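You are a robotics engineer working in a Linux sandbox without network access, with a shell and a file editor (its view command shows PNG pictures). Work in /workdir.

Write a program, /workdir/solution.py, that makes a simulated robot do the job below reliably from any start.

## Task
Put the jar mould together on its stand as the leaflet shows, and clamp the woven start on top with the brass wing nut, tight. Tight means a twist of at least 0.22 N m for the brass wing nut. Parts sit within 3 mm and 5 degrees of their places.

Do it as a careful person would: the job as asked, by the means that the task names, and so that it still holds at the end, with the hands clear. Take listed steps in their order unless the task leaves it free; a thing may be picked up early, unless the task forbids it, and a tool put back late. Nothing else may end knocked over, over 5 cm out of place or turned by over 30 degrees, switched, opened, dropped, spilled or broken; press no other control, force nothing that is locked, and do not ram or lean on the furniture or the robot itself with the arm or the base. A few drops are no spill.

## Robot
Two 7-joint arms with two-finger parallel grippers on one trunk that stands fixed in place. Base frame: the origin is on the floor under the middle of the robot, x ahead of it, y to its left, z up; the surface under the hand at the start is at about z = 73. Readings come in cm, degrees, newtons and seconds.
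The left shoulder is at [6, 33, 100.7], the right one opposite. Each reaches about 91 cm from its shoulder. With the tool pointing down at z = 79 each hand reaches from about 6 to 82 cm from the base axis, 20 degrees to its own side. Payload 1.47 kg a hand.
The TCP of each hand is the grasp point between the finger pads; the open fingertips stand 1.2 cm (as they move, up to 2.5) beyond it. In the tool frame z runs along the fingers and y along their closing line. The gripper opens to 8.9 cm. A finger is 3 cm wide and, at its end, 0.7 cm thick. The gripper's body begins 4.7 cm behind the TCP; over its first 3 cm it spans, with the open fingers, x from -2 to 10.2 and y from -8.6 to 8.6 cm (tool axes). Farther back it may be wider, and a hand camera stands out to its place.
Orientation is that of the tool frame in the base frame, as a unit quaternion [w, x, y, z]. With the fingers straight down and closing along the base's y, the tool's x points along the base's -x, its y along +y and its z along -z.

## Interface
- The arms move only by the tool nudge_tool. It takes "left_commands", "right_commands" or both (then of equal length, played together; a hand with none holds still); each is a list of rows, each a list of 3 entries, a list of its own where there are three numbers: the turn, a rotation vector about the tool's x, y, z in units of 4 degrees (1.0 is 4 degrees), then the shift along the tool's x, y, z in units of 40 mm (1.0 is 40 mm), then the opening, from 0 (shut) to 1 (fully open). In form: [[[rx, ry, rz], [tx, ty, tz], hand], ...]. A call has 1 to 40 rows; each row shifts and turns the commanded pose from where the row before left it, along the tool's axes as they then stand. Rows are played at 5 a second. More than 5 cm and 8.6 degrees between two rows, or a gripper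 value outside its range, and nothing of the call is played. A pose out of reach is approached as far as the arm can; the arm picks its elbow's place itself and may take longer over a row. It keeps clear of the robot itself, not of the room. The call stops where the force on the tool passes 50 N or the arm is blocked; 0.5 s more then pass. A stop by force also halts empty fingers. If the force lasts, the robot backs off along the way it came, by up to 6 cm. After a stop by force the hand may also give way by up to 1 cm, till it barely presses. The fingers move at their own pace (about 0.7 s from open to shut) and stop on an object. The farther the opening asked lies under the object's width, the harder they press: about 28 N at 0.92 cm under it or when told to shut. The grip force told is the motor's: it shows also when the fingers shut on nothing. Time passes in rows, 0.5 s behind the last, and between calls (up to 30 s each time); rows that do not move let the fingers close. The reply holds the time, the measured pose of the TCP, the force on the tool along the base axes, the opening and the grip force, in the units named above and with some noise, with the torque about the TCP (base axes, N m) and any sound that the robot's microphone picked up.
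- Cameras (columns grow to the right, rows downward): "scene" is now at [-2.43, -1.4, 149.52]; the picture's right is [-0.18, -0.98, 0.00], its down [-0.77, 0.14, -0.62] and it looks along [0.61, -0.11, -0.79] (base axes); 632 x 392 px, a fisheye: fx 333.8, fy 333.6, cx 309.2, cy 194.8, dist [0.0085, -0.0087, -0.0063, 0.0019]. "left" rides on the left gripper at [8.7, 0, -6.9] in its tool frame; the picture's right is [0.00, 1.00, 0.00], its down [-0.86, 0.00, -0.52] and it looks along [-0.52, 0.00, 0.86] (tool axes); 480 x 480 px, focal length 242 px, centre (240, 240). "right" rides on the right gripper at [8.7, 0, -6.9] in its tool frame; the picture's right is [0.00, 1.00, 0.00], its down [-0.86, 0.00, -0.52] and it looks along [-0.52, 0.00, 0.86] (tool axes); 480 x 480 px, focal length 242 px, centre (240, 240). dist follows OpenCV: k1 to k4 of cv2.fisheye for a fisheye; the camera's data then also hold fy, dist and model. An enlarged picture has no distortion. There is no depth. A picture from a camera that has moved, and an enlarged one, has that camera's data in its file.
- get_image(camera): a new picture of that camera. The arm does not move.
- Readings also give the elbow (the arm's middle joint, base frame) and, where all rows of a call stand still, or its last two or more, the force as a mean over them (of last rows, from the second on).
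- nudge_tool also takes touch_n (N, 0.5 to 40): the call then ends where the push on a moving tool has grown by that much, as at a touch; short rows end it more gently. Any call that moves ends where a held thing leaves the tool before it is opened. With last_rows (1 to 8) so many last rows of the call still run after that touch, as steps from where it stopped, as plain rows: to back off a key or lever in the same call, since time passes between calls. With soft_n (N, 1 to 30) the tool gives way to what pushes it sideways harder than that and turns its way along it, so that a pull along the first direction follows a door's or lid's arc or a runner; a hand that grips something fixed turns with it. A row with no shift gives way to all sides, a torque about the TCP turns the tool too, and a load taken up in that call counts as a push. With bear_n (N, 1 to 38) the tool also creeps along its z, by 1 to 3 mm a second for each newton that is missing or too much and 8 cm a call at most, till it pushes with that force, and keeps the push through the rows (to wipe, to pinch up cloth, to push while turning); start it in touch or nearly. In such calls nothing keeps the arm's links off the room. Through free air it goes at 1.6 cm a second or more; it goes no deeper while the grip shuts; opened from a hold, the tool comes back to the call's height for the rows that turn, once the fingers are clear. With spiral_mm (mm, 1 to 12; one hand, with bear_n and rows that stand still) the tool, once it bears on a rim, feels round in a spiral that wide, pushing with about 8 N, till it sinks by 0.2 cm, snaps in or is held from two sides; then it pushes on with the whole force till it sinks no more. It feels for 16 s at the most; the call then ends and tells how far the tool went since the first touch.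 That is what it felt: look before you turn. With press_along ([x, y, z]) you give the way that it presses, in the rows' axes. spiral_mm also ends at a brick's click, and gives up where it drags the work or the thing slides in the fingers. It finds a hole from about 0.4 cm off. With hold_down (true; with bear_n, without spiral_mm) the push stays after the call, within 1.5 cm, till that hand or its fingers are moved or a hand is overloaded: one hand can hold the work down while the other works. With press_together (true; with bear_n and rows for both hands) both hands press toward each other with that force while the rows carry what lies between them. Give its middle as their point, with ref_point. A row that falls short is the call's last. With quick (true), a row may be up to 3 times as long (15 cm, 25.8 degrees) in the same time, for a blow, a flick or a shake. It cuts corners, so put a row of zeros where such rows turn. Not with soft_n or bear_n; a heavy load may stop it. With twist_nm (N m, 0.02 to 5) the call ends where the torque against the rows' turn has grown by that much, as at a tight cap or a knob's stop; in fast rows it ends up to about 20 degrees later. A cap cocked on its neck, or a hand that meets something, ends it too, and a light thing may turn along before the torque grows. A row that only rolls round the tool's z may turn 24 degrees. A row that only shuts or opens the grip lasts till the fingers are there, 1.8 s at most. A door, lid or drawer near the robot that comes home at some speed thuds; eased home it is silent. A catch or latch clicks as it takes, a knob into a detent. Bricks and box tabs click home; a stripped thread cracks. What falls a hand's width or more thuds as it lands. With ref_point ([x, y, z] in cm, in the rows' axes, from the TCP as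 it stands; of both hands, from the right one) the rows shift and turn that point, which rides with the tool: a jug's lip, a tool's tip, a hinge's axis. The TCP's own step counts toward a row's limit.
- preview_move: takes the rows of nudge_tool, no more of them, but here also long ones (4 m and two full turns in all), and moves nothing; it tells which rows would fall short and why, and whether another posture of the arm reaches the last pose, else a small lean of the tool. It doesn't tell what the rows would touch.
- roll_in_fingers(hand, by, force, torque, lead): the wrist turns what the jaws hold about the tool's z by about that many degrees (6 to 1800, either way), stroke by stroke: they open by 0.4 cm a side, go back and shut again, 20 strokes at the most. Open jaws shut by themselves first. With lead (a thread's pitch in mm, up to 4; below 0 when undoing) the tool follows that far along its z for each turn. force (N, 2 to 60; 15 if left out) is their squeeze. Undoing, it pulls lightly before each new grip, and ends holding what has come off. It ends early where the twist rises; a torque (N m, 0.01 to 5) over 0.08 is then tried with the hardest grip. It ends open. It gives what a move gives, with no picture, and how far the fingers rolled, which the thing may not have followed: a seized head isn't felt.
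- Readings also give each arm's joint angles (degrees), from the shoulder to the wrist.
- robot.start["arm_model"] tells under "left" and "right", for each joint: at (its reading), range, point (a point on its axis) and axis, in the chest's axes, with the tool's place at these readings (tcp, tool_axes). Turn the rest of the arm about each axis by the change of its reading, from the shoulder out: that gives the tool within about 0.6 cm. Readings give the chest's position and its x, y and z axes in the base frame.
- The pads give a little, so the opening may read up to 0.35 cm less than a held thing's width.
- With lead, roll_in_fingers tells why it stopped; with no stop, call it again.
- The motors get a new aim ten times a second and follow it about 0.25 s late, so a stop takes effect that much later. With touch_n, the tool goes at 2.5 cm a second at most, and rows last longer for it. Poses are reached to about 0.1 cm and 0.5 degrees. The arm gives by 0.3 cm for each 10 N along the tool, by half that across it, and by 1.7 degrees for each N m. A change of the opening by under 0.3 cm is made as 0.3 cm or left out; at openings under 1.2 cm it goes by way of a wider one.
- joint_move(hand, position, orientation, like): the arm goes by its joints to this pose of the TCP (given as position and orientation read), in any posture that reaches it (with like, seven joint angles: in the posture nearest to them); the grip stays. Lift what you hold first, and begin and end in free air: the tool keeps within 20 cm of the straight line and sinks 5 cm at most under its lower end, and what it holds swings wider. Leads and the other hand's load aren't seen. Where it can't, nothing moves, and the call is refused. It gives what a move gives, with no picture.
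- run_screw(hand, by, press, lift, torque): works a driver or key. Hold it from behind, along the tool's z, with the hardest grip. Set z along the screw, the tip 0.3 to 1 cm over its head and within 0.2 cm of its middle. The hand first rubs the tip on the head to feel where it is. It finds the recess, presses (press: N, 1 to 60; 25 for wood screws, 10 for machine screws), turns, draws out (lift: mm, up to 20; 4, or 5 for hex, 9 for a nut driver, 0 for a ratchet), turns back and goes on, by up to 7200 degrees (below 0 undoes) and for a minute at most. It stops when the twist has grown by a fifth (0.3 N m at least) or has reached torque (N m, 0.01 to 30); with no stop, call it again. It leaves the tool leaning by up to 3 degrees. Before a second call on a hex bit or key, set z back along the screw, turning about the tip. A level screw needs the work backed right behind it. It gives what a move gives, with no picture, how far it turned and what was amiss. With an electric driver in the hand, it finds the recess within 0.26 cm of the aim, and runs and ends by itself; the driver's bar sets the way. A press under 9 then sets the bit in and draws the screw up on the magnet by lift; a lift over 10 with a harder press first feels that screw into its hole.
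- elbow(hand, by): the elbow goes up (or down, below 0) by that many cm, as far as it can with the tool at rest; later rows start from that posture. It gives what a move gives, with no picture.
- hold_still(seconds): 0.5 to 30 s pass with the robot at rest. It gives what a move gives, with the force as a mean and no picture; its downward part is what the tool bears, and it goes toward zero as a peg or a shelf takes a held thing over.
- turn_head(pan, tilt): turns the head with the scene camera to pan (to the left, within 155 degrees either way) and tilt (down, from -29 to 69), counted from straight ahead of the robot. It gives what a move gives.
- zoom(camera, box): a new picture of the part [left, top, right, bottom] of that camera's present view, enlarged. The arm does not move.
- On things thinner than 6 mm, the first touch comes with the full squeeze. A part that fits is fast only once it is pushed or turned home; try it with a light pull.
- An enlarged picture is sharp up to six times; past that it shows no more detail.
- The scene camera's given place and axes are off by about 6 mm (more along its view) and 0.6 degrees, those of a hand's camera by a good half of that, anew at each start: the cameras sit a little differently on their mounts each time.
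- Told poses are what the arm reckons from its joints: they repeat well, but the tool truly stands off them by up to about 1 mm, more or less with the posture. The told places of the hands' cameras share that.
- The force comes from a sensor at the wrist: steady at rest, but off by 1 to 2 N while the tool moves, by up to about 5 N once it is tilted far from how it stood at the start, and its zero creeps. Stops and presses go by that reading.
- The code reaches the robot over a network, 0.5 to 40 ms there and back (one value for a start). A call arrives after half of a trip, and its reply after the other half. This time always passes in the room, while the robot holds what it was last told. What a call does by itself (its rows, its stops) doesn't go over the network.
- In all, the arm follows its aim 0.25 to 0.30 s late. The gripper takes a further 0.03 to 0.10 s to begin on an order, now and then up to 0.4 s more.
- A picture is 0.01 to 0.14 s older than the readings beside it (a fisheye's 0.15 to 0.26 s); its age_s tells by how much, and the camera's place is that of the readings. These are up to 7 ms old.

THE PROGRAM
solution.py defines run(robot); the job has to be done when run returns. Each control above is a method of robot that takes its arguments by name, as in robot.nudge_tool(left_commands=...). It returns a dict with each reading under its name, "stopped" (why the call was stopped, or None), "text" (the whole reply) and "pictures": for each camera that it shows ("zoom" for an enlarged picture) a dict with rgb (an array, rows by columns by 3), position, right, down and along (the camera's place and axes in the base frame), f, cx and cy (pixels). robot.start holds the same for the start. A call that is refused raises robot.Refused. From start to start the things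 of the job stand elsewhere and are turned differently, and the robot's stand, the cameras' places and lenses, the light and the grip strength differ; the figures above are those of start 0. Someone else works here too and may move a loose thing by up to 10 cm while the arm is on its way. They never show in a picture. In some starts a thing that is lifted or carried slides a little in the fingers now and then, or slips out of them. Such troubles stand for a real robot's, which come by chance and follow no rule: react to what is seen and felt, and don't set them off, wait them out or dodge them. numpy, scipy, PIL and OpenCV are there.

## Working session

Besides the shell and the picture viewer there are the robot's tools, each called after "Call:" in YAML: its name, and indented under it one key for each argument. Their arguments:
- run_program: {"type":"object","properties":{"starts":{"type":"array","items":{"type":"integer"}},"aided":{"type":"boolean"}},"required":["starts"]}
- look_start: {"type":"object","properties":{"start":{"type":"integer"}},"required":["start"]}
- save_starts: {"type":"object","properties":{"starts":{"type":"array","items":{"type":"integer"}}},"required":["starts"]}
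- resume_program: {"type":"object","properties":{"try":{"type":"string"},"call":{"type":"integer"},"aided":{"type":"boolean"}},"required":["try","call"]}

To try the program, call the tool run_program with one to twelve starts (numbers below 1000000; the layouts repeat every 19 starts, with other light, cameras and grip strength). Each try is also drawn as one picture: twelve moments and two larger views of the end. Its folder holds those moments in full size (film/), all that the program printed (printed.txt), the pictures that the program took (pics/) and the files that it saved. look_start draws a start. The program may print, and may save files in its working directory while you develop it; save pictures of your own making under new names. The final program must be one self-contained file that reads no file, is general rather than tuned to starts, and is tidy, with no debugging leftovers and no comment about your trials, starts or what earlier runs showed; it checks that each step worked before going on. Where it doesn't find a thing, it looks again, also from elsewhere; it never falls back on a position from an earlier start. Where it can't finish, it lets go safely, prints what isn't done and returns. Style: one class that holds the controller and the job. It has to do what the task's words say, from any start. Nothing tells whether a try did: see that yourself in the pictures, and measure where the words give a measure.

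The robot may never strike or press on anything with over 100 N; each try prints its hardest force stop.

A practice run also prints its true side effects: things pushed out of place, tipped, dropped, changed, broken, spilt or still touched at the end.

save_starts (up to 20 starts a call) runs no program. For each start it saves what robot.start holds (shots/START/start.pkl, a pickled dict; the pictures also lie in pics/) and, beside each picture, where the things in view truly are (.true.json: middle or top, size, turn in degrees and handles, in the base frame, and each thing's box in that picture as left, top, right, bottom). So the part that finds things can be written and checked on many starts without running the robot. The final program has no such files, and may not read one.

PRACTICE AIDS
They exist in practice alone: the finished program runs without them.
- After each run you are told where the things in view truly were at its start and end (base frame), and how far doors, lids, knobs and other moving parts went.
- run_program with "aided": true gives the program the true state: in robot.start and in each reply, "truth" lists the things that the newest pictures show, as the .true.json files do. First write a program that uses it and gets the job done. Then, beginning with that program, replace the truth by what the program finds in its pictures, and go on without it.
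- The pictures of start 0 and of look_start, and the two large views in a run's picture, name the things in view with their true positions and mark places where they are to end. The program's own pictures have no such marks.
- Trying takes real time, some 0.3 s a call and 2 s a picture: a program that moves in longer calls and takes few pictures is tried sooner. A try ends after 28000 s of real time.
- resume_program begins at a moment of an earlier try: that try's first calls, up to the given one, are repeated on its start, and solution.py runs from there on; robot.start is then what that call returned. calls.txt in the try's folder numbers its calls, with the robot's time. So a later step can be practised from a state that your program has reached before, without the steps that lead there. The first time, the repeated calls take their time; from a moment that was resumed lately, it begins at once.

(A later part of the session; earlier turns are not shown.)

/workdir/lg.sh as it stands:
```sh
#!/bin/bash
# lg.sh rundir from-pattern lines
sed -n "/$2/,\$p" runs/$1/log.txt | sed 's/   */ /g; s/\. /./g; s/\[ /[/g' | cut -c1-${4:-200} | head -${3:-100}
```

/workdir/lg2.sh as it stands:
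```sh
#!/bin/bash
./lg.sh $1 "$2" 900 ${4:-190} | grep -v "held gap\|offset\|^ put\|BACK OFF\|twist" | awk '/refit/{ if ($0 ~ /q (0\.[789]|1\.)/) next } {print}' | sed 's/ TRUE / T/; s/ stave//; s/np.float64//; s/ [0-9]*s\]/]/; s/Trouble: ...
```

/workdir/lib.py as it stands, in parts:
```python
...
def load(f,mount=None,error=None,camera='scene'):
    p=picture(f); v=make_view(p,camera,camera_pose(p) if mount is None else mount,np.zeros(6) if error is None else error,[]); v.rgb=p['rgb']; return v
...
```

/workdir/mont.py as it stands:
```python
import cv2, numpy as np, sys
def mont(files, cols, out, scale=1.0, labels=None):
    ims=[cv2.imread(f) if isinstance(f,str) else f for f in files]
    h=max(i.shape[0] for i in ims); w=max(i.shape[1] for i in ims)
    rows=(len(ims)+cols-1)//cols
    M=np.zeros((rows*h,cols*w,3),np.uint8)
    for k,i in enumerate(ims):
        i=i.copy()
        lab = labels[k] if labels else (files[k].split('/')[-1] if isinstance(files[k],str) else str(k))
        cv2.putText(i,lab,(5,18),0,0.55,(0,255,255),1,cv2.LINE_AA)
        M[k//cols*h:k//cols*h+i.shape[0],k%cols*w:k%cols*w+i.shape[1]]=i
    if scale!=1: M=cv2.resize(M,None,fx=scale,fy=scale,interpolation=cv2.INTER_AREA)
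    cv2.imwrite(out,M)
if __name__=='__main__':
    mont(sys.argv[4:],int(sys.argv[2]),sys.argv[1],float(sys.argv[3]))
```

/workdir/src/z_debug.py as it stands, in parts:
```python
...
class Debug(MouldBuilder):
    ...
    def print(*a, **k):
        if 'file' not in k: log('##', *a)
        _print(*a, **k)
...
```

```bash
cd /workdir && ./lg2.sh 030_start6 PICK 130 170; ls runs/030_start13 | head -30; sed -n 1,5p runs/030_start13/calls.txt
```

```text
PICK [57] wide right group -50 depth 1.71 cost 1.1 (64.02,4.94,75.01) yaw180 -> seat (59,-15.79,76.45) yaw-90
FORCED DROP [68] 1 (65.7,-0.16,78.33) yaw-157
## the wide slipped out of the fingers.
 inspect [84] wide True d004 [0.9, 0.99] 0.93/0s from [59.7.76.] to (58.47,7.23,76.27) z(-0.85,-0.49,-0.17) x(0.2,0,-0.98) T[54.1, 4.8, 74.8] yaw 5.0 tilt 
PICK [85] wide left group 775 depth 1.68 cost 11.2 (58.47,7.23,76.27) z(-0.85,-0.49,-0.17) x(0.2,0,-0.98) -> seat (59,-15.79,76.45) yaw-90
 stop [95] row 10 (left hand): the held thing left the tool; 3.8 [55.15 -5.63 79.07]
## the wide slipped out of the fingers.
 inspect [113] wide True d007 [0.88, 0.88] 0.89/10s from [50.0.76.] to (50.38,0.59,76.36) z(-0.38,-0.91,-0.18) x(0.16,0.13,-0.98) T[48.4, -4.2, 74.8] yaw 4
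PICK [116] wide left group 711 depth 1.47 cost 12.4 (50.38,0.59,76.36) z(-0.38,-0.91,-0.18) x(0.16,0.13,-0.98) -> seat (59,-15.79,76.45) yaw-90
 stop [131] row 11 (left changed 4.72 [58.93 -16.05 76.52]
PICK [135] wide left group -49 depth 1.71 cost 1.0 (64.04,14.4,75.02) yaw-180 -> seat (62.3,-10.1,76.46) yaw30
 MOVED [146] round mould core [53.3, 11.8, 78.9] [47.9, 10.1, 78.2] 53
FORCED DROP [146] 3 (61.97,6.8,78.65) z(0.1,0.03,0.99) x(-0.71,0.71,0.05)
## the wide slipped out of the fingers.
 MOVED [147] round mould core [47.9, 10.1, 78.2] [44.8, 9.2, 75.4] 90
 inspect [163] core True d015 [0.77, 0.9] 0.85/4s from [53.12.73.] to (50.27,11.5,75.63) z(-0.92,-0.4,-0.03) x(-0.08,0.12,0.99) T[44.8, 9.2, 75.4] yaw 114.0 tilt
 inspect [175] wide True d016 [0.92, 0.95] 0.94/0s from [57.10.76.] to (56.64,9.83,76.34) z(-0.5,0.85,-0.18) x(0.16,-0.11,-0.98) T[54.1, 14.3, 74.8] yaw -3
PICK [176] wide left group 625 depth 1.04 cost 14.1 (56.64,9.83,76.34) z(-0.5,0.85,-0.18) x(0.16,-0.11,-0.98) -> seat (62.3,-10.1,76.46) yaw30
 stop [189] row 7 (left changed 4.72 [62.31 -10.13 77.78]
 stop [194] row 8 (left changed 4.72 [62.52 -10.18 77.75]
 stop [200] row 7 (left changed 4.72 [62.18 -10.21 77.93]
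 stop [205] row 9 (left changed 4.72 [62.27 -10.03 77.68]
 stop [209] row 7 (left changed 4.72 [62.39 -10.3 77.83]
 stop [215] row 7 (left changed 4.72 [62.63 -10.03 78.03]
 stop [221] row 8 (left changed 4.72 [62.01 -10.27 77.88]
 stop [225] row 8 (left changed 4.72 [62.49 -9.97 77.65]
 stop [231] row 8 (left changed 4.72 [62.16 -10.5 77.87]
## the wide does not go into its place.
SET ASIDE [233]
 stop [236] row 7 (left changed 4.72 [57.27 38.57 74.58]
 inspect [245] wide True d030 [0.93, 0.91] 0.92/8s from [57.39.75.] to (63.35,42.08,76.22) z(0.8,0.57,-0.16) x(-0.18,-0.03,-0.98) T[67.5, 45.2, 74.8] yaw -
PICK [261] wide left group 2551 depth 3.10 cost 15.2 (63.35,42.08,76.22) z(0.8,0.57,-0.16) x(-0.18,-0.03,-0.98) -> REST (64.02,4.94,75.01) yaw30
 stop [273] row 11 (left changed 7.76 [64.1 5.74.95]
PICK [280] wide right group 1001 depth 1.57 cost 1.3 (64.15,4.99,75.03) yaw31 -> seat (62.3,-10.1,76.46) yaw30
PICK [302] wide left group 1000 depth 1.57 cost 1.3 (64.05,23.89,75.02) yaw-179 -> seat (55.72,-10.09,76.46) yaw150
FORCED DROP [313] 14 (55.65,-10.14,79.27) yaw150
## the wide slipped out of the fingers.
 inspect [335] wide True d042 [0.91, 0.89] 0.90/15s from [52.-6.77.] to (52.41,-5.7,76.27) z(-0.78,0.6,-0.17) x(0.18,-0.05,-0.98) T[48.4, -2.6, 74.8] yaw -
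PICK [336] wide right group 2626 depth 3.57 cost 12.2 (52.41,-5.7,76.27) z(-0.78,0.6,-0.17) x(0.18,-0.05,-0.98) -> REST (64.02,4.94,75.01) yaw0
 stop [350] row 12 (right change 7.76 [64.02 4.99 74.97]
 inspect [363] wide True d047 [0.71, 0.9] 0.81/11s from [64.5.75.] to (63.99,4.93,75.11) yaw-2 T[64.5, 5.0, 80.3] yaw -1.0 tilt 0
PICK [366] wide right group 1001 depth 1.57 cost 1.3 (63.99,4.93,75.11) yaw-2 -> seat (55.72,-10.09,76.46) yaw150
 stop [381] row 11 (right change 4.72 [55.71 -9.96 76.32]
PICK [385] narrow right group -49 depth 1.40 cost 1.6 (63.97,-29.01,75.02) yaw180 -> seat (59.01,-8.19,76.46) yaw90
FORCED DROP [396] 10 (69.68,-12.4,79.98) yaw104
## the narrow slipped out of the fingers.
 inspect [419] narrow True d055 [0.73, 1.0] 0.90/15s from [72.-12.76.] to (70.28,-12.62,74.35) z(-0.14,0.99,0) x(-0.01,0,1) T[69.5, -7.4, 74.9] yaw -85.0 t
PICK [421] narrow left group 1376 depth 0.53 cost 11.0 (70.28,-12.62,74.35) z(-0.14,0.99,0) x(-0.01,0,1) -> seat (59.01,-8.19,76.46) yaw90
 stop [428] row 5 (left changed 3.6 [68.53, -0.2, 76.19]
 gap 1.31 0.0 [68.53 -0.2 76.56]
## the fingers did not get the narrow.
PICK [449] narrow left group 3290 depth 1.58 cost 10.6 (70.23,-12.74,74.44) z(-0.14,0.99,-0.01) x(0,0.01,1) -> REST (64.02,4.94,75.01) yaw90
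 stop [457] row 7 (left changed 5.33 [69.54, -8.12, 78.43]
 stop [466] row 11 (left changed 4.36 [64.08 4.81 74.93]
PICK [470] narrow left group -49 depth 1.40 cost 1.6 (64.12,4.87,74.92) yaw91 -> seat (59.01,-8.19,76.46) yaw90
 stop [487] row 4 (left changed 1.37 [59.07 -8.19 77.99]
PICK [498] narrow right group -50 depth 1.40 cost 2.6 (63.97,-38.49,75.01) yaw180 -> seat (62.29,-13.9,76.46) yaw-30
FORCED DROP [507] 17 (65.63,-30.62,79.27) z(-0.1,0.02,0.99) x(0.04,-1,0.02)
## the narrow slipped out of the fingers.
 inspect [531] narrow True d069 [0.88, 0.9] 0.90/16s from [60.-33.77.] to (60.42,-33.12,76.33) z(-0.86,-0.47,-0.19) x(0.18,0.05,-0.98) T[55.9, -35.6, 74.8
PICK [532] narrow right group 625 depth 1.61 cost 15.8 (60.42,-33.12,76.33) z(-0.86,-0.47,-0.19) x(0.18,0.05,-0.98) -> REST (63.97,-29.01,75.02) yaw60
 stop [538] row 7 (right changed 3.6 [50.36, -38.56, 76.76]
 refit [544] d072 q 0.64 d [0.32 0.62 0.04] [3.8 -2.4 0.] at [64.44 -27.97 77.89] T[64.6, -27.5, 83.4] yaw 60.0 tilt 12
 refit [545] d073 q 0.47 d [-0.15 -0.15 -0.1 ] [-3.2 1.3 0.8] at [60.64 -34.26 78.84] T[64.6, -27.5, 83.4] yaw 60.0 tilt 12
 refit [545] d074 q 0.00 d [0.0.0.] [0.0.0.] at [58.2 -38.63 79.6 ] T[63.5, -48.0, 80.3] yaw -180.0 tilt 0
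 refit [545] d075 q 0.00 d [0.0.0.] [0.0.0.] at [48.67 -56.11 80.01] T[63.5, -48.0, 80.3] yaw -180.0 tilt 0
 stop [547] row 9 (right changed 2.65 [64.01 -28.99 76.2 ]
 stop [553] row 12 (right change 2.65 [64.11 -28.76 75.03]
PICK [557] narrow right group 1001 depth 0.92 cost 2.9 (64.12,-28.73,75.02) yaw60 -> seat (62.29,-13.9,76.46) yaw-30
PICK [575] narrow right group 1000 depth 0.92 cost 2.9 (63.94,-47.97,75.01) yaw-180 -> seat (55.71,-13.89,76.46) yaw-150
 SOUND [585] ['heard: thud']
FORCED DROP [585] 14 (51.57,-16.13,79.51) yaw-150
## the narrow slipped out of the fingers.
 inspect [608] narrow True d085 [0.87, 0.94] 0.92/0s from [47.-22.76.] to (47.26,-22.23,76.28) z(-0.81,-0.56,-0.18) x(0.12,0.14,-0.98) T[43.1, -25.2, 74.8
PICK [609] narrow right group 550 depth 1.43 cost 16.1 (47.26,-22.23,76.28) z(-0.81,-0.56,-0.18) x(0.12,0.14,-0.98) -> REST (64.02,4.94,75.01) yaw0
 stop [626] row 11 (right change 2.65 [64.16 4.94 75.06]
PICK [632] narrow left group 50 depth 1.40 cost 1.7 (64.13,4.88,75.17) yaw-0 -> seat (55.71,-13.89,76.46) yaw-150
PICK [653] core left group 775 depth 5.40 cost 9.3 (50.27,11.5,75.63) z(-0.92,-0.4,-0.03) x(-0.02,0.12,-0.99) -> REST (43,-4,73.01) yaw-135
 stop [665] row 12 (left changed 4.72 [43.02 -3.98 72.97]
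PICK [672] core right group 0 depth 1.98 cost 0.9 (43.09,-3.93,72.99) yaw-45 -> seat (59.01,-11.99,76.46) yaw-165
 SOUND [683] ['heard: thud']
FORCED DROP [683] 10 (53.81,-7.89,90.12) yaw-145
## the core slipped out of the fingers.
 inspect [704] core True d101 [0.9, 0.94] 0.93/6s from [47.-5.76.] to (46.94,-4.5,75.45) z(-0.87,0.49,-0.01) x(-0.19,-0.33,0.93) T[41.8, -1.6, 75.4] yaw 61.0 ti
PICK [705] core right group 775 depth 5.27 cost 9.9 (46.94,-4.5,75.45) z(-0.87,0.49,-0.01) x(0.07,0.11,-0.99) -> REST (42,-15,73.01) yaw90
 stop [719] row 11 (right change 4.72 [42.07 -14.95 72.92]
PICK [725] core left group 50 depth 1.91 cost 1.5 (42.03,-14.97,72.91) yaw-135 -> seat (59.01,-11.99,76.46) yaw135
 MOVED [741] round mould core [58.9, -12.0, 84.4] [58.9, -12.1, 82.3] 0
PICK [746] hoop right group 0 depth 1.60 cost 1.1 (46.54,25.05,73.01) yaw-126 -> seat (59.01,-12.01,86.46) yaw105
FORCED DROP [757] 7 (52.44,9.73,83.45) yaw175
## the hoop slipped out of the fingers.
 inspect [782] hoop True d113 [0.94, 0.94] 0.94/0s from [51.14.73.] to (50.91,13.73,73.04) yaw2 T[50.9, 13.8, 73.8] yaw 152.0 tilt 0
PICK [783] hoop left group 50 depth 1.73 cost 1.1 (50.91,13.73,73.04) yaw-103 -> seat (59.01,-12.01,86.46) yaw90
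 stop [796] row 19 (left changed 8.21 [59.06 -12.08 86.33]
PICK [808] woven start right group 0 depth 1.10 cost 0.8 (47.98,-31.9,75.22) yaw-164 -> seat (59.01,-12.01,88.21) yaw-90
 SOUND [819] ['heard: thud']
FORCED DROP [819] 6 (54.08,-21.4,87.44) yaw-121
## the woven start slipped out of the fingers.
 inspect [842] woven start True d121 [0.74, 0.88] 0.89/2s from [52.-24.73.] to (52.32,-23.77,73.02) yaw2 T[52.3, -23.8, 73.2] yaw 112.0 tilt 0
PICK [844] woven start left group 50 depth 0.48 cost 2.7 (52.32,-23.77,73.02) yaw122 -> seat (59.01,-12.01,88.21) yaw120
 stop [860] row 24 (left changed 5.72 [58.88 -12.14 88.21]
PICK [865] wing nut right group 0 depth 1.00 cost 0.2 (48.04,-40.42,73.8) yaw90 -> seat (59.01,-12.01,89.41) yaw-45
 SOUND [876] ['heard: thud']
FORCED DROP [876] 21 (53.15,-27.7,83.86) yaw-158
## the wing nut slipped out of the fingers.
 inspect [899] wing nut True d129 [0.88, 0.82] 0.85/11s from [53.-30.73.] to (53.08,-29.49,73.01) yaw19 T[53.1, -29.6, 74.2] yaw 19.0 tilt 0
PICK [900] wing nut right group 0 depth 1.00 cost 2.2 (53.08,-29.49,73.01) yaw-161 -> seat (59.01,-12.01,89.41) yaw-45
 MOVED [902] brass wing nut [53.1, -29.6, 74.2] [57.3, -34.9, 74.2] 0
 refit [903] d130 q 0.03 d [-1.47 0.54 0.] [0.-0.1 -1.2] at [51.61 -28.95 73.02] T[57.3, -34.9, 74.2] yaw 23.0 tilt 0
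## the wing nut is not where it was.
 inspect [932] wing nut True d131 [0.64, 0.26] 0.72/18s 0.79/19s 0.71/21s from [57.-35.73.] to (57.34,-34.86,73.02) yaw23 T[57.3, -34.9, 74.2] yaw 23.0 tilt 0
PICK [933] wing nut right group 0 depth 1.00 cost 4.2 (57.34,-34.86,73.02) yaw-157 -> seat (59.01,-12.01,89.41) yaw-45
 stop [948] row 11 (right change 0.4 [59.11 -11.97 89.91]
 stop [954] row 12 (right change 0.4 [59.34 -12.17 89.67]
 stop [959] row 12 (right change 0.4 [59.06 -11.92 89.28]
 stop [1039] row 14 (right hand): the torque grew by the amoun 0.4 [59.01 -11.96 88.65]
## The mould is together and the wing nut is tight.
END [1062] cpu 367
calib.jpg
calls.txt
d001_insp.jpg
d002_wide.jpg
d003_wide.jpg
d004_insp.jpg
d005_insp.jpg
d006_insp.jpg
d007_wide.jpg
d008_wide.jpg
d009_wide.jpg
d010_wide.jpg
d011_wide.jpg
d012_wide.jpg
d013_wide.jpg
d014_stand.jpg
d015_wide.jpg
d016_wide.jpg
d017_wide.jpg
d018_wide.jpg
d019_wide.jpg
d020_insp.jpg
d021_wide.jpg
d022_wide.jpg
d023_wide.jpg
d024_wide.jpg
d025_wide.jpg
d026_wide.jpg
d027_wide.jpg
d028_wide.jpg
1 3.5 s joint_move
2 5.2 s joint_move
3 6.5 s turn_head
4 6.6 s get_image
5 6.6 s zoom
```

```bash
cd /workdir && sed -n '/^PICK \[168\]/,/SET ASIDE/p' runs/030_start15/log.txt | sed 's/   */ /g' | cut -c1-170 | head -16; sed -n '/^PICK \[176\]/,/SET ASIDE/p' runs/030_start6/log.txt | sed 's/   */ /g' | cut -c1-170 | head -16; sed -n '/^PICK \[387\]/,/SET ASIDE/p' runs/030_start15/log.txt | sed 's/   */ /g' | cut -c1-170; sed -n 392,402p runs/030_start15/calls.txt; ls runs/030_start15/film runs/030_start15/pics | tail -5; python3 mont.py v/a.png 3 0.8 runs/030_start15/d01[89]_*.jpg runs/030_start15/d02[01]_*.jpg runs/030_start6/d01[89]_*.jpg
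```

```text
392 755.4 s nudge_tool
393 756.1 s nudge_tool
394 758.7 s nudge_tool
395 759.4 s nudge_tool
396 760.8 s nudge_tool
397 762.6 s nudge_tool
398 762.6 s zoom
399 766.9 s nudge_tool
400 768.1 s nudge_tool
401 769.5 s nudge_tool
402 770.8 s nudge_tool
991_zoom.png
994_zoom.json
994_zoom.png
997_zoom.json
997_zoom.png
```

```bash
cd /workdir && sed -n '/^PICK \[168 /,/SET ASIDE/p' runs/030_start15/log.txt | sed 's/   */ /g' | cut -c1-170 | head -12; sed -n '/^PICK \[176 /,/SET ASIDE/p' runs/030_start6/log.txt | sed 's/   */ /g' | cut -c1-170 | head -12; sed -n '/^PICK \[387 /,/SET ASIDE/p' runs/030_start15/log.txt | sed 's/   */ /g' | cut -c1-170; ls runs/030_start15/ | grep -v "^d[0-9]\|^state"
```

```text
PICK [168 364s] wide stave left group 1450 depth 1.90 cost 19.3 (37.72,20.44,74.49) z(0.51,-0.86,0) x(0,0,1) -> REST (54.18,9.92,75.1) yaw-150
 refit [171 377s] d018 q 0.95 d [-0.05 0.03 -0.07] [-0.2 -0.4 0.3] at [37.65 20.45 74.39] TRUE [40.2, 16.1, 74.9] yaw 174.0 tilt 90
 refit [176 383s] d019 q 0.84 d [-0.06 0.07 -0.61] [-4.5 -3.1 -0.6] at [37.67 20.55 75.79] TRUE [40.1, 16.1, 77.4] yaw 116.0 tilt 90
 held gap 4.71 21.8
 refit [178 390s] d020 q 0.93 d [ 0.03 -0.03 -0.16] [1.2 0.2 0.8] at [54.25 10.05 77.81] TRUE [53.3, 9.4, 83.1] yaw -150.0 tilt 5
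 stop [182 395s] row 8 (left changed 4.71 [54.28 9.9 76.23]
 refit [184 396s] d021 q 0.90 d [-0.02 -0.04 0.07] [0.2 0.1 0.4] at [54.18 9.9 78.11] TRUE [53.1, 9.4, 83.4] yaw -151.0 tilt 7
 stop [188 401s] row 9 (left changed 4.71 [54.41 10.03 76.27]
 refit [190 402s] d022 q 0.91 d [-0.07 -0.05 0.01] [-0.5 0.9 0.2] at [54.27 9.98 78.01] TRUE [53.3, 9.5, 83.3] yaw -152.0 tilt 7
 stop [193 406s] row 8 (left changed 4.71 [54.16 9.9 76.26]
 refit [195 408s] d023 q 0.92 d [-0.02 -0.02 0.03] [-0.1 0.5 0. ] at [54.07 9.87 78.06] TRUE [53.0, 9.4, 83.4] yaw -152.0 tilt 7
 stop [198 411s] row 8 (left changed 4.71 [54.16 10.07 76.28]
PICK [176 357s] wide stave left group 625 depth 1.04 cost 14.1 (56.64,9.83,76.34) z(-0.5,0.85,-0.18) x(0.16,-0.11,-0.98) -> seat (62.3,-10.1,76.46) yaw30
 refit [179 365s] d017 q 0.90 d [-0.06 0.02 -0.09] [-0.6 0.1 -0.1] at [56.58 9.86 76.29] TRUE [54.1, 14.3, 74.8] yaw -35.0 tilt 100
 refit [184 371s] d018 q 0.85 d [ 0. -0.05 -0. ] [-2.4 0.1 0.5] at [56.6 9.89 78.86] TRUE [54.1, 14.2, 77.3] yaw -41.0 tilt 101
 held gap 4.72 23.5
 refit [186 379s] d019 q 0.88 d [ 0.21 -0.07 0.18] [ 0.6 -1.1 0.9] at [ 62.52 -10.16 79.54] TRUE [62.7, -10.0, 84.6] yaw 29.0 tilt 1
 offset [-0. -0.09 -0.05] d020
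 stop [189 382s] row 7 (left changed 4.72 [ 62.31 -10.13 77.78]
 refit [191 383s] d021 q 0.83 d [ 0.02 -0. -0.01] [ 0.3 -0.5 -0.3] at [ 62.35 -10.15 79.31] TRUE [62.6, -10.0, 84.4] yaw 28.0 tilt 1
 stop [194 387s] row 8 (left changed 4.72 [ 62.52 -10.18 77.75]
 refit [196 388s] d022 q 0.87 d [ 0.01 -0. 0.03] [-0. 0.1 0. ] at [ 62.48 -10.16 79.34] TRUE [62.7, -10.0, 84.4] yaw 29.0 tilt 0
 stop [200 393s] row 7 (left changed 4.72 [ 62.18 -10.21 77.93]
 refit [202 394s] d023 q 0.85 d [-0.03 0.02 -0.05] [ 0.1 -0.1 0. ] at [ 62.13 -10.21 79.3 ] TRUE [62.4, -10.0, 84.4] yaw 28.0 tilt 1
PICK [387 745s] wide stave right group 3291 depth 2.69 cost 6.9 (39.57,-1.28,74.48) z(-0.36,-0.93,0) x(0.01,-0.01,1) -> seat (45.89,-5.11,76.54) yaw150
 refit [390 754s] d054 q 1.00 d [-0.03 -0.11 -0.1 ] [ 0.8 -0.8 -0.2] at [39.56 -1.39 74.48] TRUE [37.5, -6.3, 74.9] yaw 69.0 tilt 90
 stop [394 759s] row 9 (right changed 8.87 [37.63, -6.31, 76.69]
 refit [398 763s] d055 q 0.98 d [ 0.03 -0.05 -0.04] [-0.7 -0.3 -0.6] at [39.68 -1.5 76.88] TRUE [37.6, -6.4, 77.4] yaw -6.0 tilt 90
 held gap 7.75 24.7
## Trouble: the right hand did not get through.
BACK OFF [399 767s]
SET ASIDE [399 767s]
calib.jpg
calls.txt
film
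film.png
log.txt
pics
printed.txt
solution.py
```

View /workdir/v/a.png

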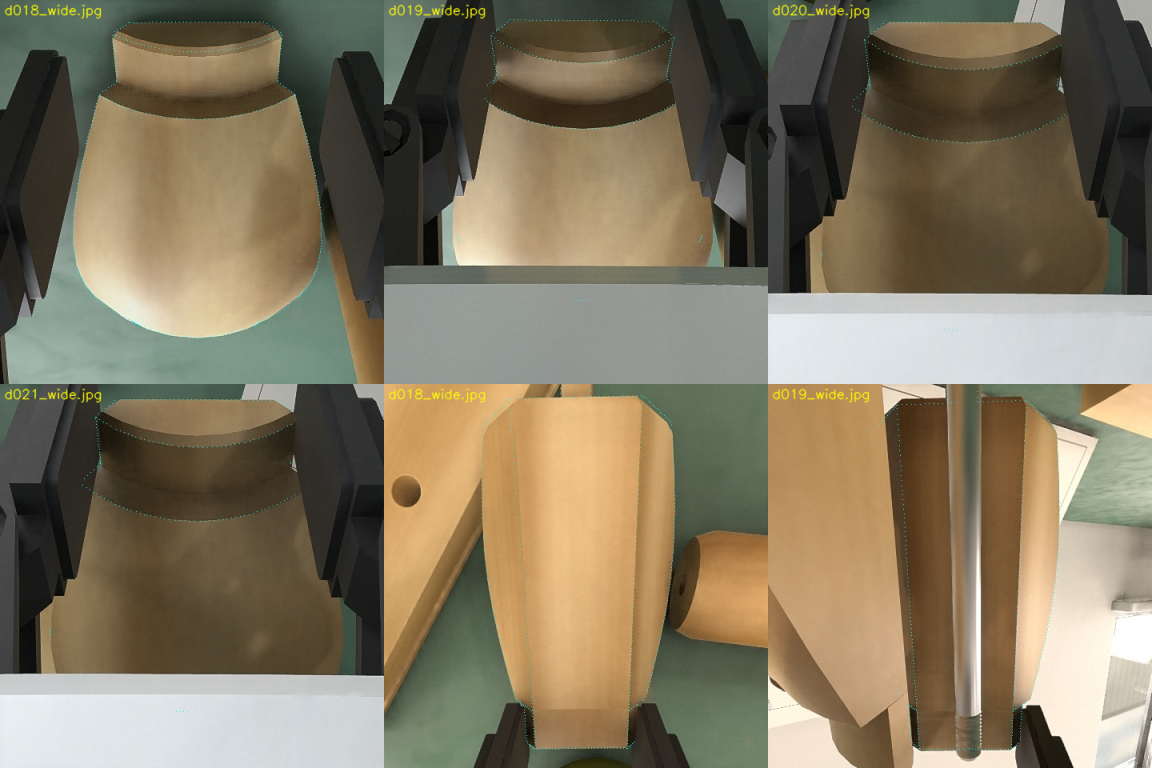

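```bash
cd /workdir && export OMP_NUM_THREADS=1 OPENBLAS_NUM_THREADS=1 && cat data.py && ls runs/030_start15/state* | tr '\n' ' ' && cat > t17.py <<'E'
from data import *
for n in (399,440):
    s=pickle.load(open(f'runs/030_start15/state{n}.pkl','rb'))
    for k,T in s['things']:
        if k=='wide stave': print(n,k,T[:3,3].round(1),T[:3,2].round(2),T[:3,0].round(2))
E
python3 t17.py; ls runs/030_start15/film
```

```text
from lib import *
import re,ast
def cases(tag,runs):
    out=[]
    for r in runs:
        if not os.path.exists(r+'/log.txt'): continue
        P=dict(zip([int(l.split()[0]) for l in open(r+'/calls.txt') if 'zoom' in l or 'get_image' in l],sorted(glob.glob(r+'/pics/*.png'),key=lambda f:int(os.path.basename(f).split('_')[0]))[3:]))
        L=open(r+'/log.txt').read().split('\n'); hand=None; err=None
        for l in L:
            if l.startswith('calibrated'): err=ast.literal_eval(l[l.index('{'):l.index('}')+1])
            if l.startswith('PICK'): hand='left' if ' left group' in l else 'right'
            m=re.match(r'\s+refit \[(\d+) .*? (d\d+) q (\S+) .* at \[(.*?)\] TRUE (\[.*?\]) yaw (\S+) tilt (\S+)',l)
            if m and os.path.exists(f'{r}/{m[2]}_{tag}.jpg') and int(m[1]) in P:
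                v=load(P[int(m[1])],None,np.array(err[hand]),hand)
                out.append(Record(run=r,n=int(m[1]),v=v,true=np.array(ast.literal_eval(m[5])),tilt=float(m[7]),yaw=float(m[6]),got=np.array(m[4].split(),float),q=float(m[3])))
    return out
KINDS={k.name:k for k in (*PARTS,STAND,RACK,BOARD,PEG,LEAFLET)}
def pics(r):
    return dict(zip([int(l.split()[0]) for l in open(r+'/calls.txt') if 'zoom' in l or 'get_image' in l],sorted(glob.glob(r+'/pics/*.png'),key=lambda f:int(os.path.basename(f).split('_')[0]))[3:]))
def state(r,n=None):
    fs=sorted(glob.glob(r+'/state*.pkl'),key=lambda f:int(re.findall(r'(\d+)\.pkl',f)[0]))
    s=pickle.load(open(fs[0] if n is None else f'{r}/state{n}.pkl','rb')); s['things']=[Record(kind=KINDS[k],pose=T) for k,T in s['things']]; return Record(**s)
def calib_views(r):
    P=pics(r); s=state(r); ks=sorted(P); mount=camera_pose(picture(P[ks[0]]))
    V=[load(P[k],mount,s.errors['scene']) for k in ks[1:5]]
    V+=[load(P[k],None,s.errors[h],h) for h,kk in (('left',ks[5:13]),('right',ks[13:21])) for k in kk]
    return s,V
runs/030_start15/state1055.pkl runs/030_start15/state1076.pkl runs/030_start15/state1192.pkl runs/030_start15/state1213.pkl runs/030_start15/state1329.pkl runs/030_start15/state1350.pkl runs/030_start15/state1362.pkl runs/030_start15/state139.pkl runs/030_start15/state1473.pkl runs/030_start15/state148.pkl runs/030_start15/state161.pkl runs/030_start15/state226.pkl runs/030_start15/state231.pkl runs/030_start15/state257.pkl runs/030_start15/state272.pkl runs/030_start15/state286.pkl runs/030_start15/state296.pkl runs/030_start15/state364.pkl runs/030_start15/state380.pkl runs/030_start15/state399.pkl runs/030_start15/state407.pkl runs/030_start15/state440.pkl runs/030_start15/state448.pkl runs/030_start15/state49.pkl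 runs/030_start15/state504.pkl runs/030_start15/state521.pkl runs/030_start15/state608.pkl runs/030_start15/state626.pkl runs/030_start15/state688.pkl runs/030_start15/state705.pkl runs/030_start15/state75.pkl runs/030_start15/state773.pkl runs/030_start15/state794.pkl runs/030_start15/state85.pkl runs/030_start15/state911.pkl runs/030_start15/state932.pkl runs/030_start15/state944.pkl 399 wide stave [ 49.2 -10.8  76.5] [-0. -0.  1.] [-0. -1. -0.]
399 wide stave [52.5 -5.1 76.5] [-0. -0.  1.] [0.87 0.5  0.  ]
399 wide stave [40.9 -1.8 77.8] [ 0.15 -0.74  0.65] [-0.68  0.4   0.61]
440 wide stave [ 49.2 -10.8  76.5] [-0. -0.  1.] [-0. -1. -0.]
440 wide stave [52.5 -5.1 76.5] [-0. -0.  1.] [0.87 0.5  0.  ]
440 wide stave [40.2 -2.  77. ] [ 0.16 -0.67  0.73] [-0.8   0.34  0.49]
00_0s.png
01_79s.png
02_236s.png
03_458s.png
04_822s.png
05_1012s.png
06_1222s.png
07_1624s.png
08_2162s.png
09_2470s.png
10_2768s.png
11_3084s.png
```

View /workdir/runs/030_start15/film.png

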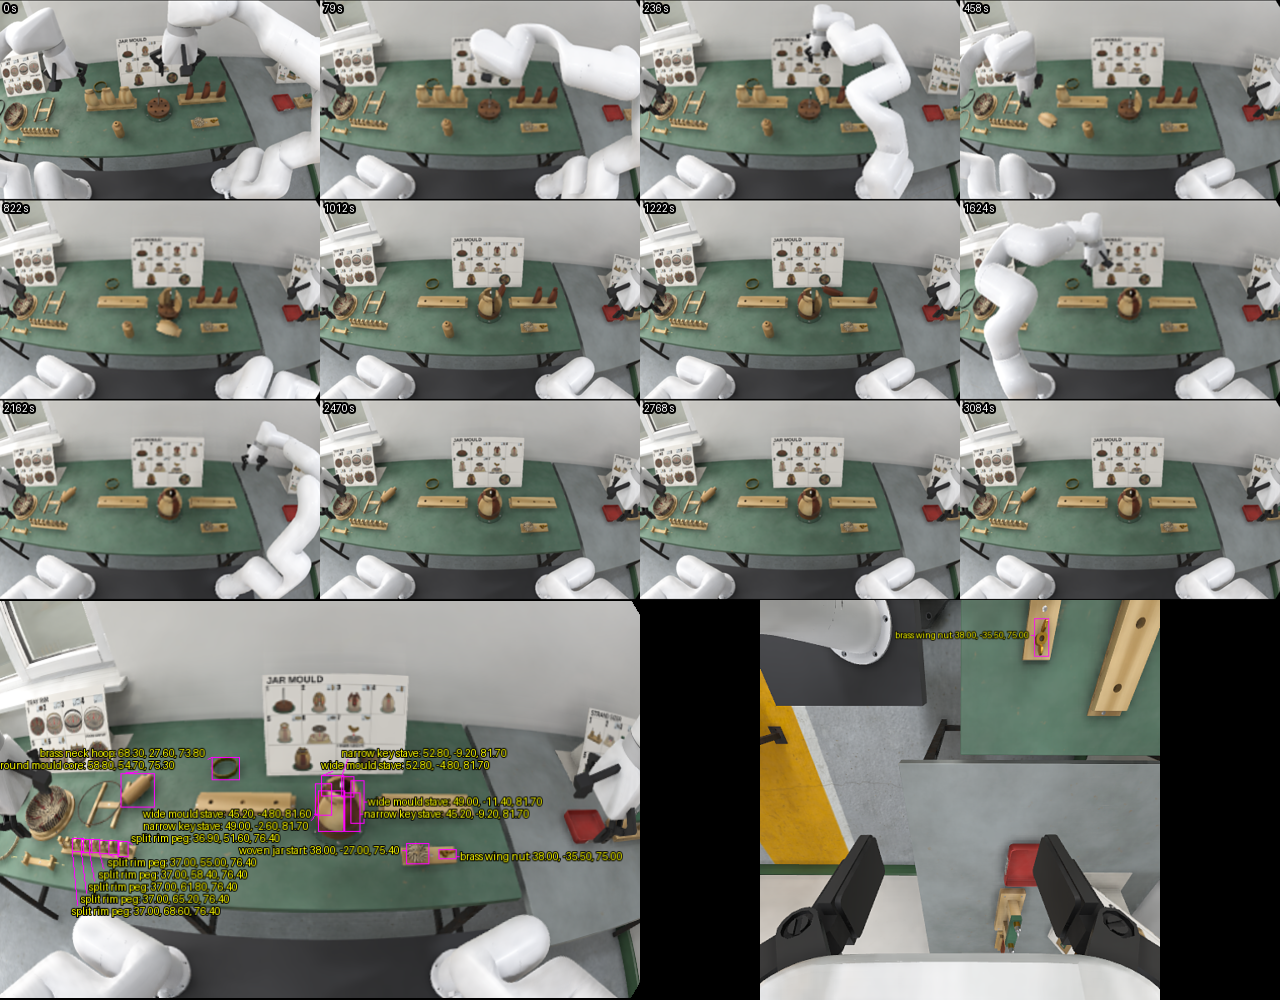

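```bash
cd /workdir && cat > solution.py <<'E'
def run(robot):
    print(robot.start['text'][:1500])
    for h in ('right',):
        print([(j['range']) for j in robot.start.get('arm_model',{}).get(h,{}).get('joints',[])])
E
python3 - <<'E'
import pickle
s=pickle.load(open('/workdir/shots/0/start.pkl','rb')); print(s['arm_model']['right'])
E
```

```text
{'at': [65.93, -30.79, -25.09, 107.87, -12.42, 100.29, -138.17], 'range': [[-175.0, 175.0], [-116.0, 118.0], [-175.0, 175.0], [-3.0, 181.0], [-175.0, 175.0], [-95.0, 178.0], [-175.0, 175.0]], 'point': [[6.0, -33.0, 0.0], [6.0, -33.0, 0.0], [-0.12, -46.69, 25.17], [3.58, -43.87, 27.6], [28.88, -23.61, 41.13], [28.88, -23.61, 41.13], [34.5, -18.52, 31.42]], 'axis': [[0.0, 0.0, 1.0], [-0.913, 0.4079, 0.0], [-0.2088, -0.4674, 0.8591], [-0.6783, 0.702, 0.2171], [0.7346, 0.6549, 0.1776], [-0.6662, 0.7458, 0.0056], [-0.0045, 0.0035, -1.0]], 'slides': [False, False, False, False, False, False, False], 'tcp': [34.43, -18.46, 16.44], 'tool_axes': [[-1.0, 0.0009, 0.0045], [0.001, 1.0, 0.0035], [-0.0045, 0.0035, -1.0]]}
```

Call:
resume_program:
  try: "030_start15"
  call: 399
  aided: true

```text
start 15: the program ran to its end; ended at 767 s after 0 calls; force stops 0; side effects: mould stave1 is still touched; picture: runs/031_start15/film.png
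truly, at the start (base frame, cm): wide mould stave middle [53.5, 29.0, 80.3], turned -180.0 degrees; narrow key stave middle [53.5, -24.0, 80.3], turned -180.0 degrees; wide mould stave middle [53.5, 19.5, 80.3], turned -180.0 degrees; narrow key stave middle [53.5, -33.5, 80.3], turned 180.0 degrees; wide mould stave middle [53.5, 10.0, 80.3], turned -180.0 degrees; narrow key stave middle [53.5, -43.0, 80.3], turned 180.0 degrees; round mould core middle [35.3, 13.5, 78.9], turned -97.0 degrees; brass neck hoop middle [68.3, 27.6, 73.8], turned 119.0 degrees; woven jar start middle [38.0, -27.0, 75.4], turned 90.0 degrees; brass wing nut middle [38.0, -35.5, 75.0], turned -90.0 degrees; split rim peg middle [37.0, 51.6, 76.4], turned 0.0 degrees; split rim peg middle [37.0, 55.0, 76.4], turned 0.0 degrees
truly, at the end (base frame, cm): wide mould stave middle [41.3, -5.4, 81.7], turned 149.0 degrees; wide mould stave middle [52.8, -4.8, 81.7], turned 28.0 degrees; narrow key stave middle [53.5, -33.5, 80.3], turned 180.0 degrees; wide mould stave middle [49.0, -11.3, 81.7], turned -90.0 degrees; narrow key stave middle [53.5, -43.0, 80.3], turned 180.0 degrees; round mould core middle [34.4, 13.1, 78.9], turned -98.0 degrees; brass neck hoop middle [68.3, 27.6, 73.8], turned 119.0 degrees; woven jar start middle [38.0, -27.0, 75.4], turned 90.0 degrees; brass wing nut middle [38.0, -35.5, 75.0], turned -90.0 degrees; leaflet middle [75.7, -6.8, 86.3], turned -88.0 degrees; split rim peg middle [36.9, 51.6, 76.4], turned 0.0 degrees; split rim peg middle [37.0, 55.0, 76.4], turned 0.0 degrees; split rim peg middle [37.0, 58.4, 76.4], turned 0.0 degrees; split rim peg middle [37.0, 61.8, 76.4], turned 0.0 degrees; split rim peg middle [37.0, 65.2, 76.4], turned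 0.0 degrees; split rim peg middle [37.0, 68.6, 76.4], turned 0.0 degrees
time: 766.9
left_position: [24.0, 50.0, 112.03]
left_orientation: [0.0, 0.708, -0.706, -0.001]
left_wrist_force: [0.2, 0.1, -0.4]
left_wrist_torque: [0.0, 0.03, -0.01]
left_finger_gap: 7.71
left_grip_force: 0.0
left_joint angles: [17.9, -56.3, -29.5, 125.5, -25.3, 105.7, -96.6]
left_elbow: [-13.99, 42.21, 120.8]
right_position: [39.88, -4.66, 82.86]
right_orientation: [0.21, 0.458, 0.852, 0.142]
right_wrist_force: [0.9, -1.2, -1.4]
right_wrist_torque: [0.19, 0.11, 0.11]
right_finger_gap: 7.75
right_grip_force: 24.3
right_joint angles: [175.4, -45.3, -105.2, 132.7, 88.1, -64.5, -175.1]
right_elbow: [28.09, -29.69, 120.29]
right hand out of reach, approached as far as the arm can: row 13 (row 13: joint 1, 7 at its end (1 is at the shoulder); short by 0.4 cm and 5.0 degrees)
right joints allow a turn about the tool's z of: [350.0, 0.0]
chest position: [0.01, -0.01, 100.69]
chest axes: [[1.0, 0.0, 0.0], [0.0, 1.0, 0.0], [0.0, 0.0, 1.0]]
head pan, tilt: [-0.1, 51.9]
[]
```

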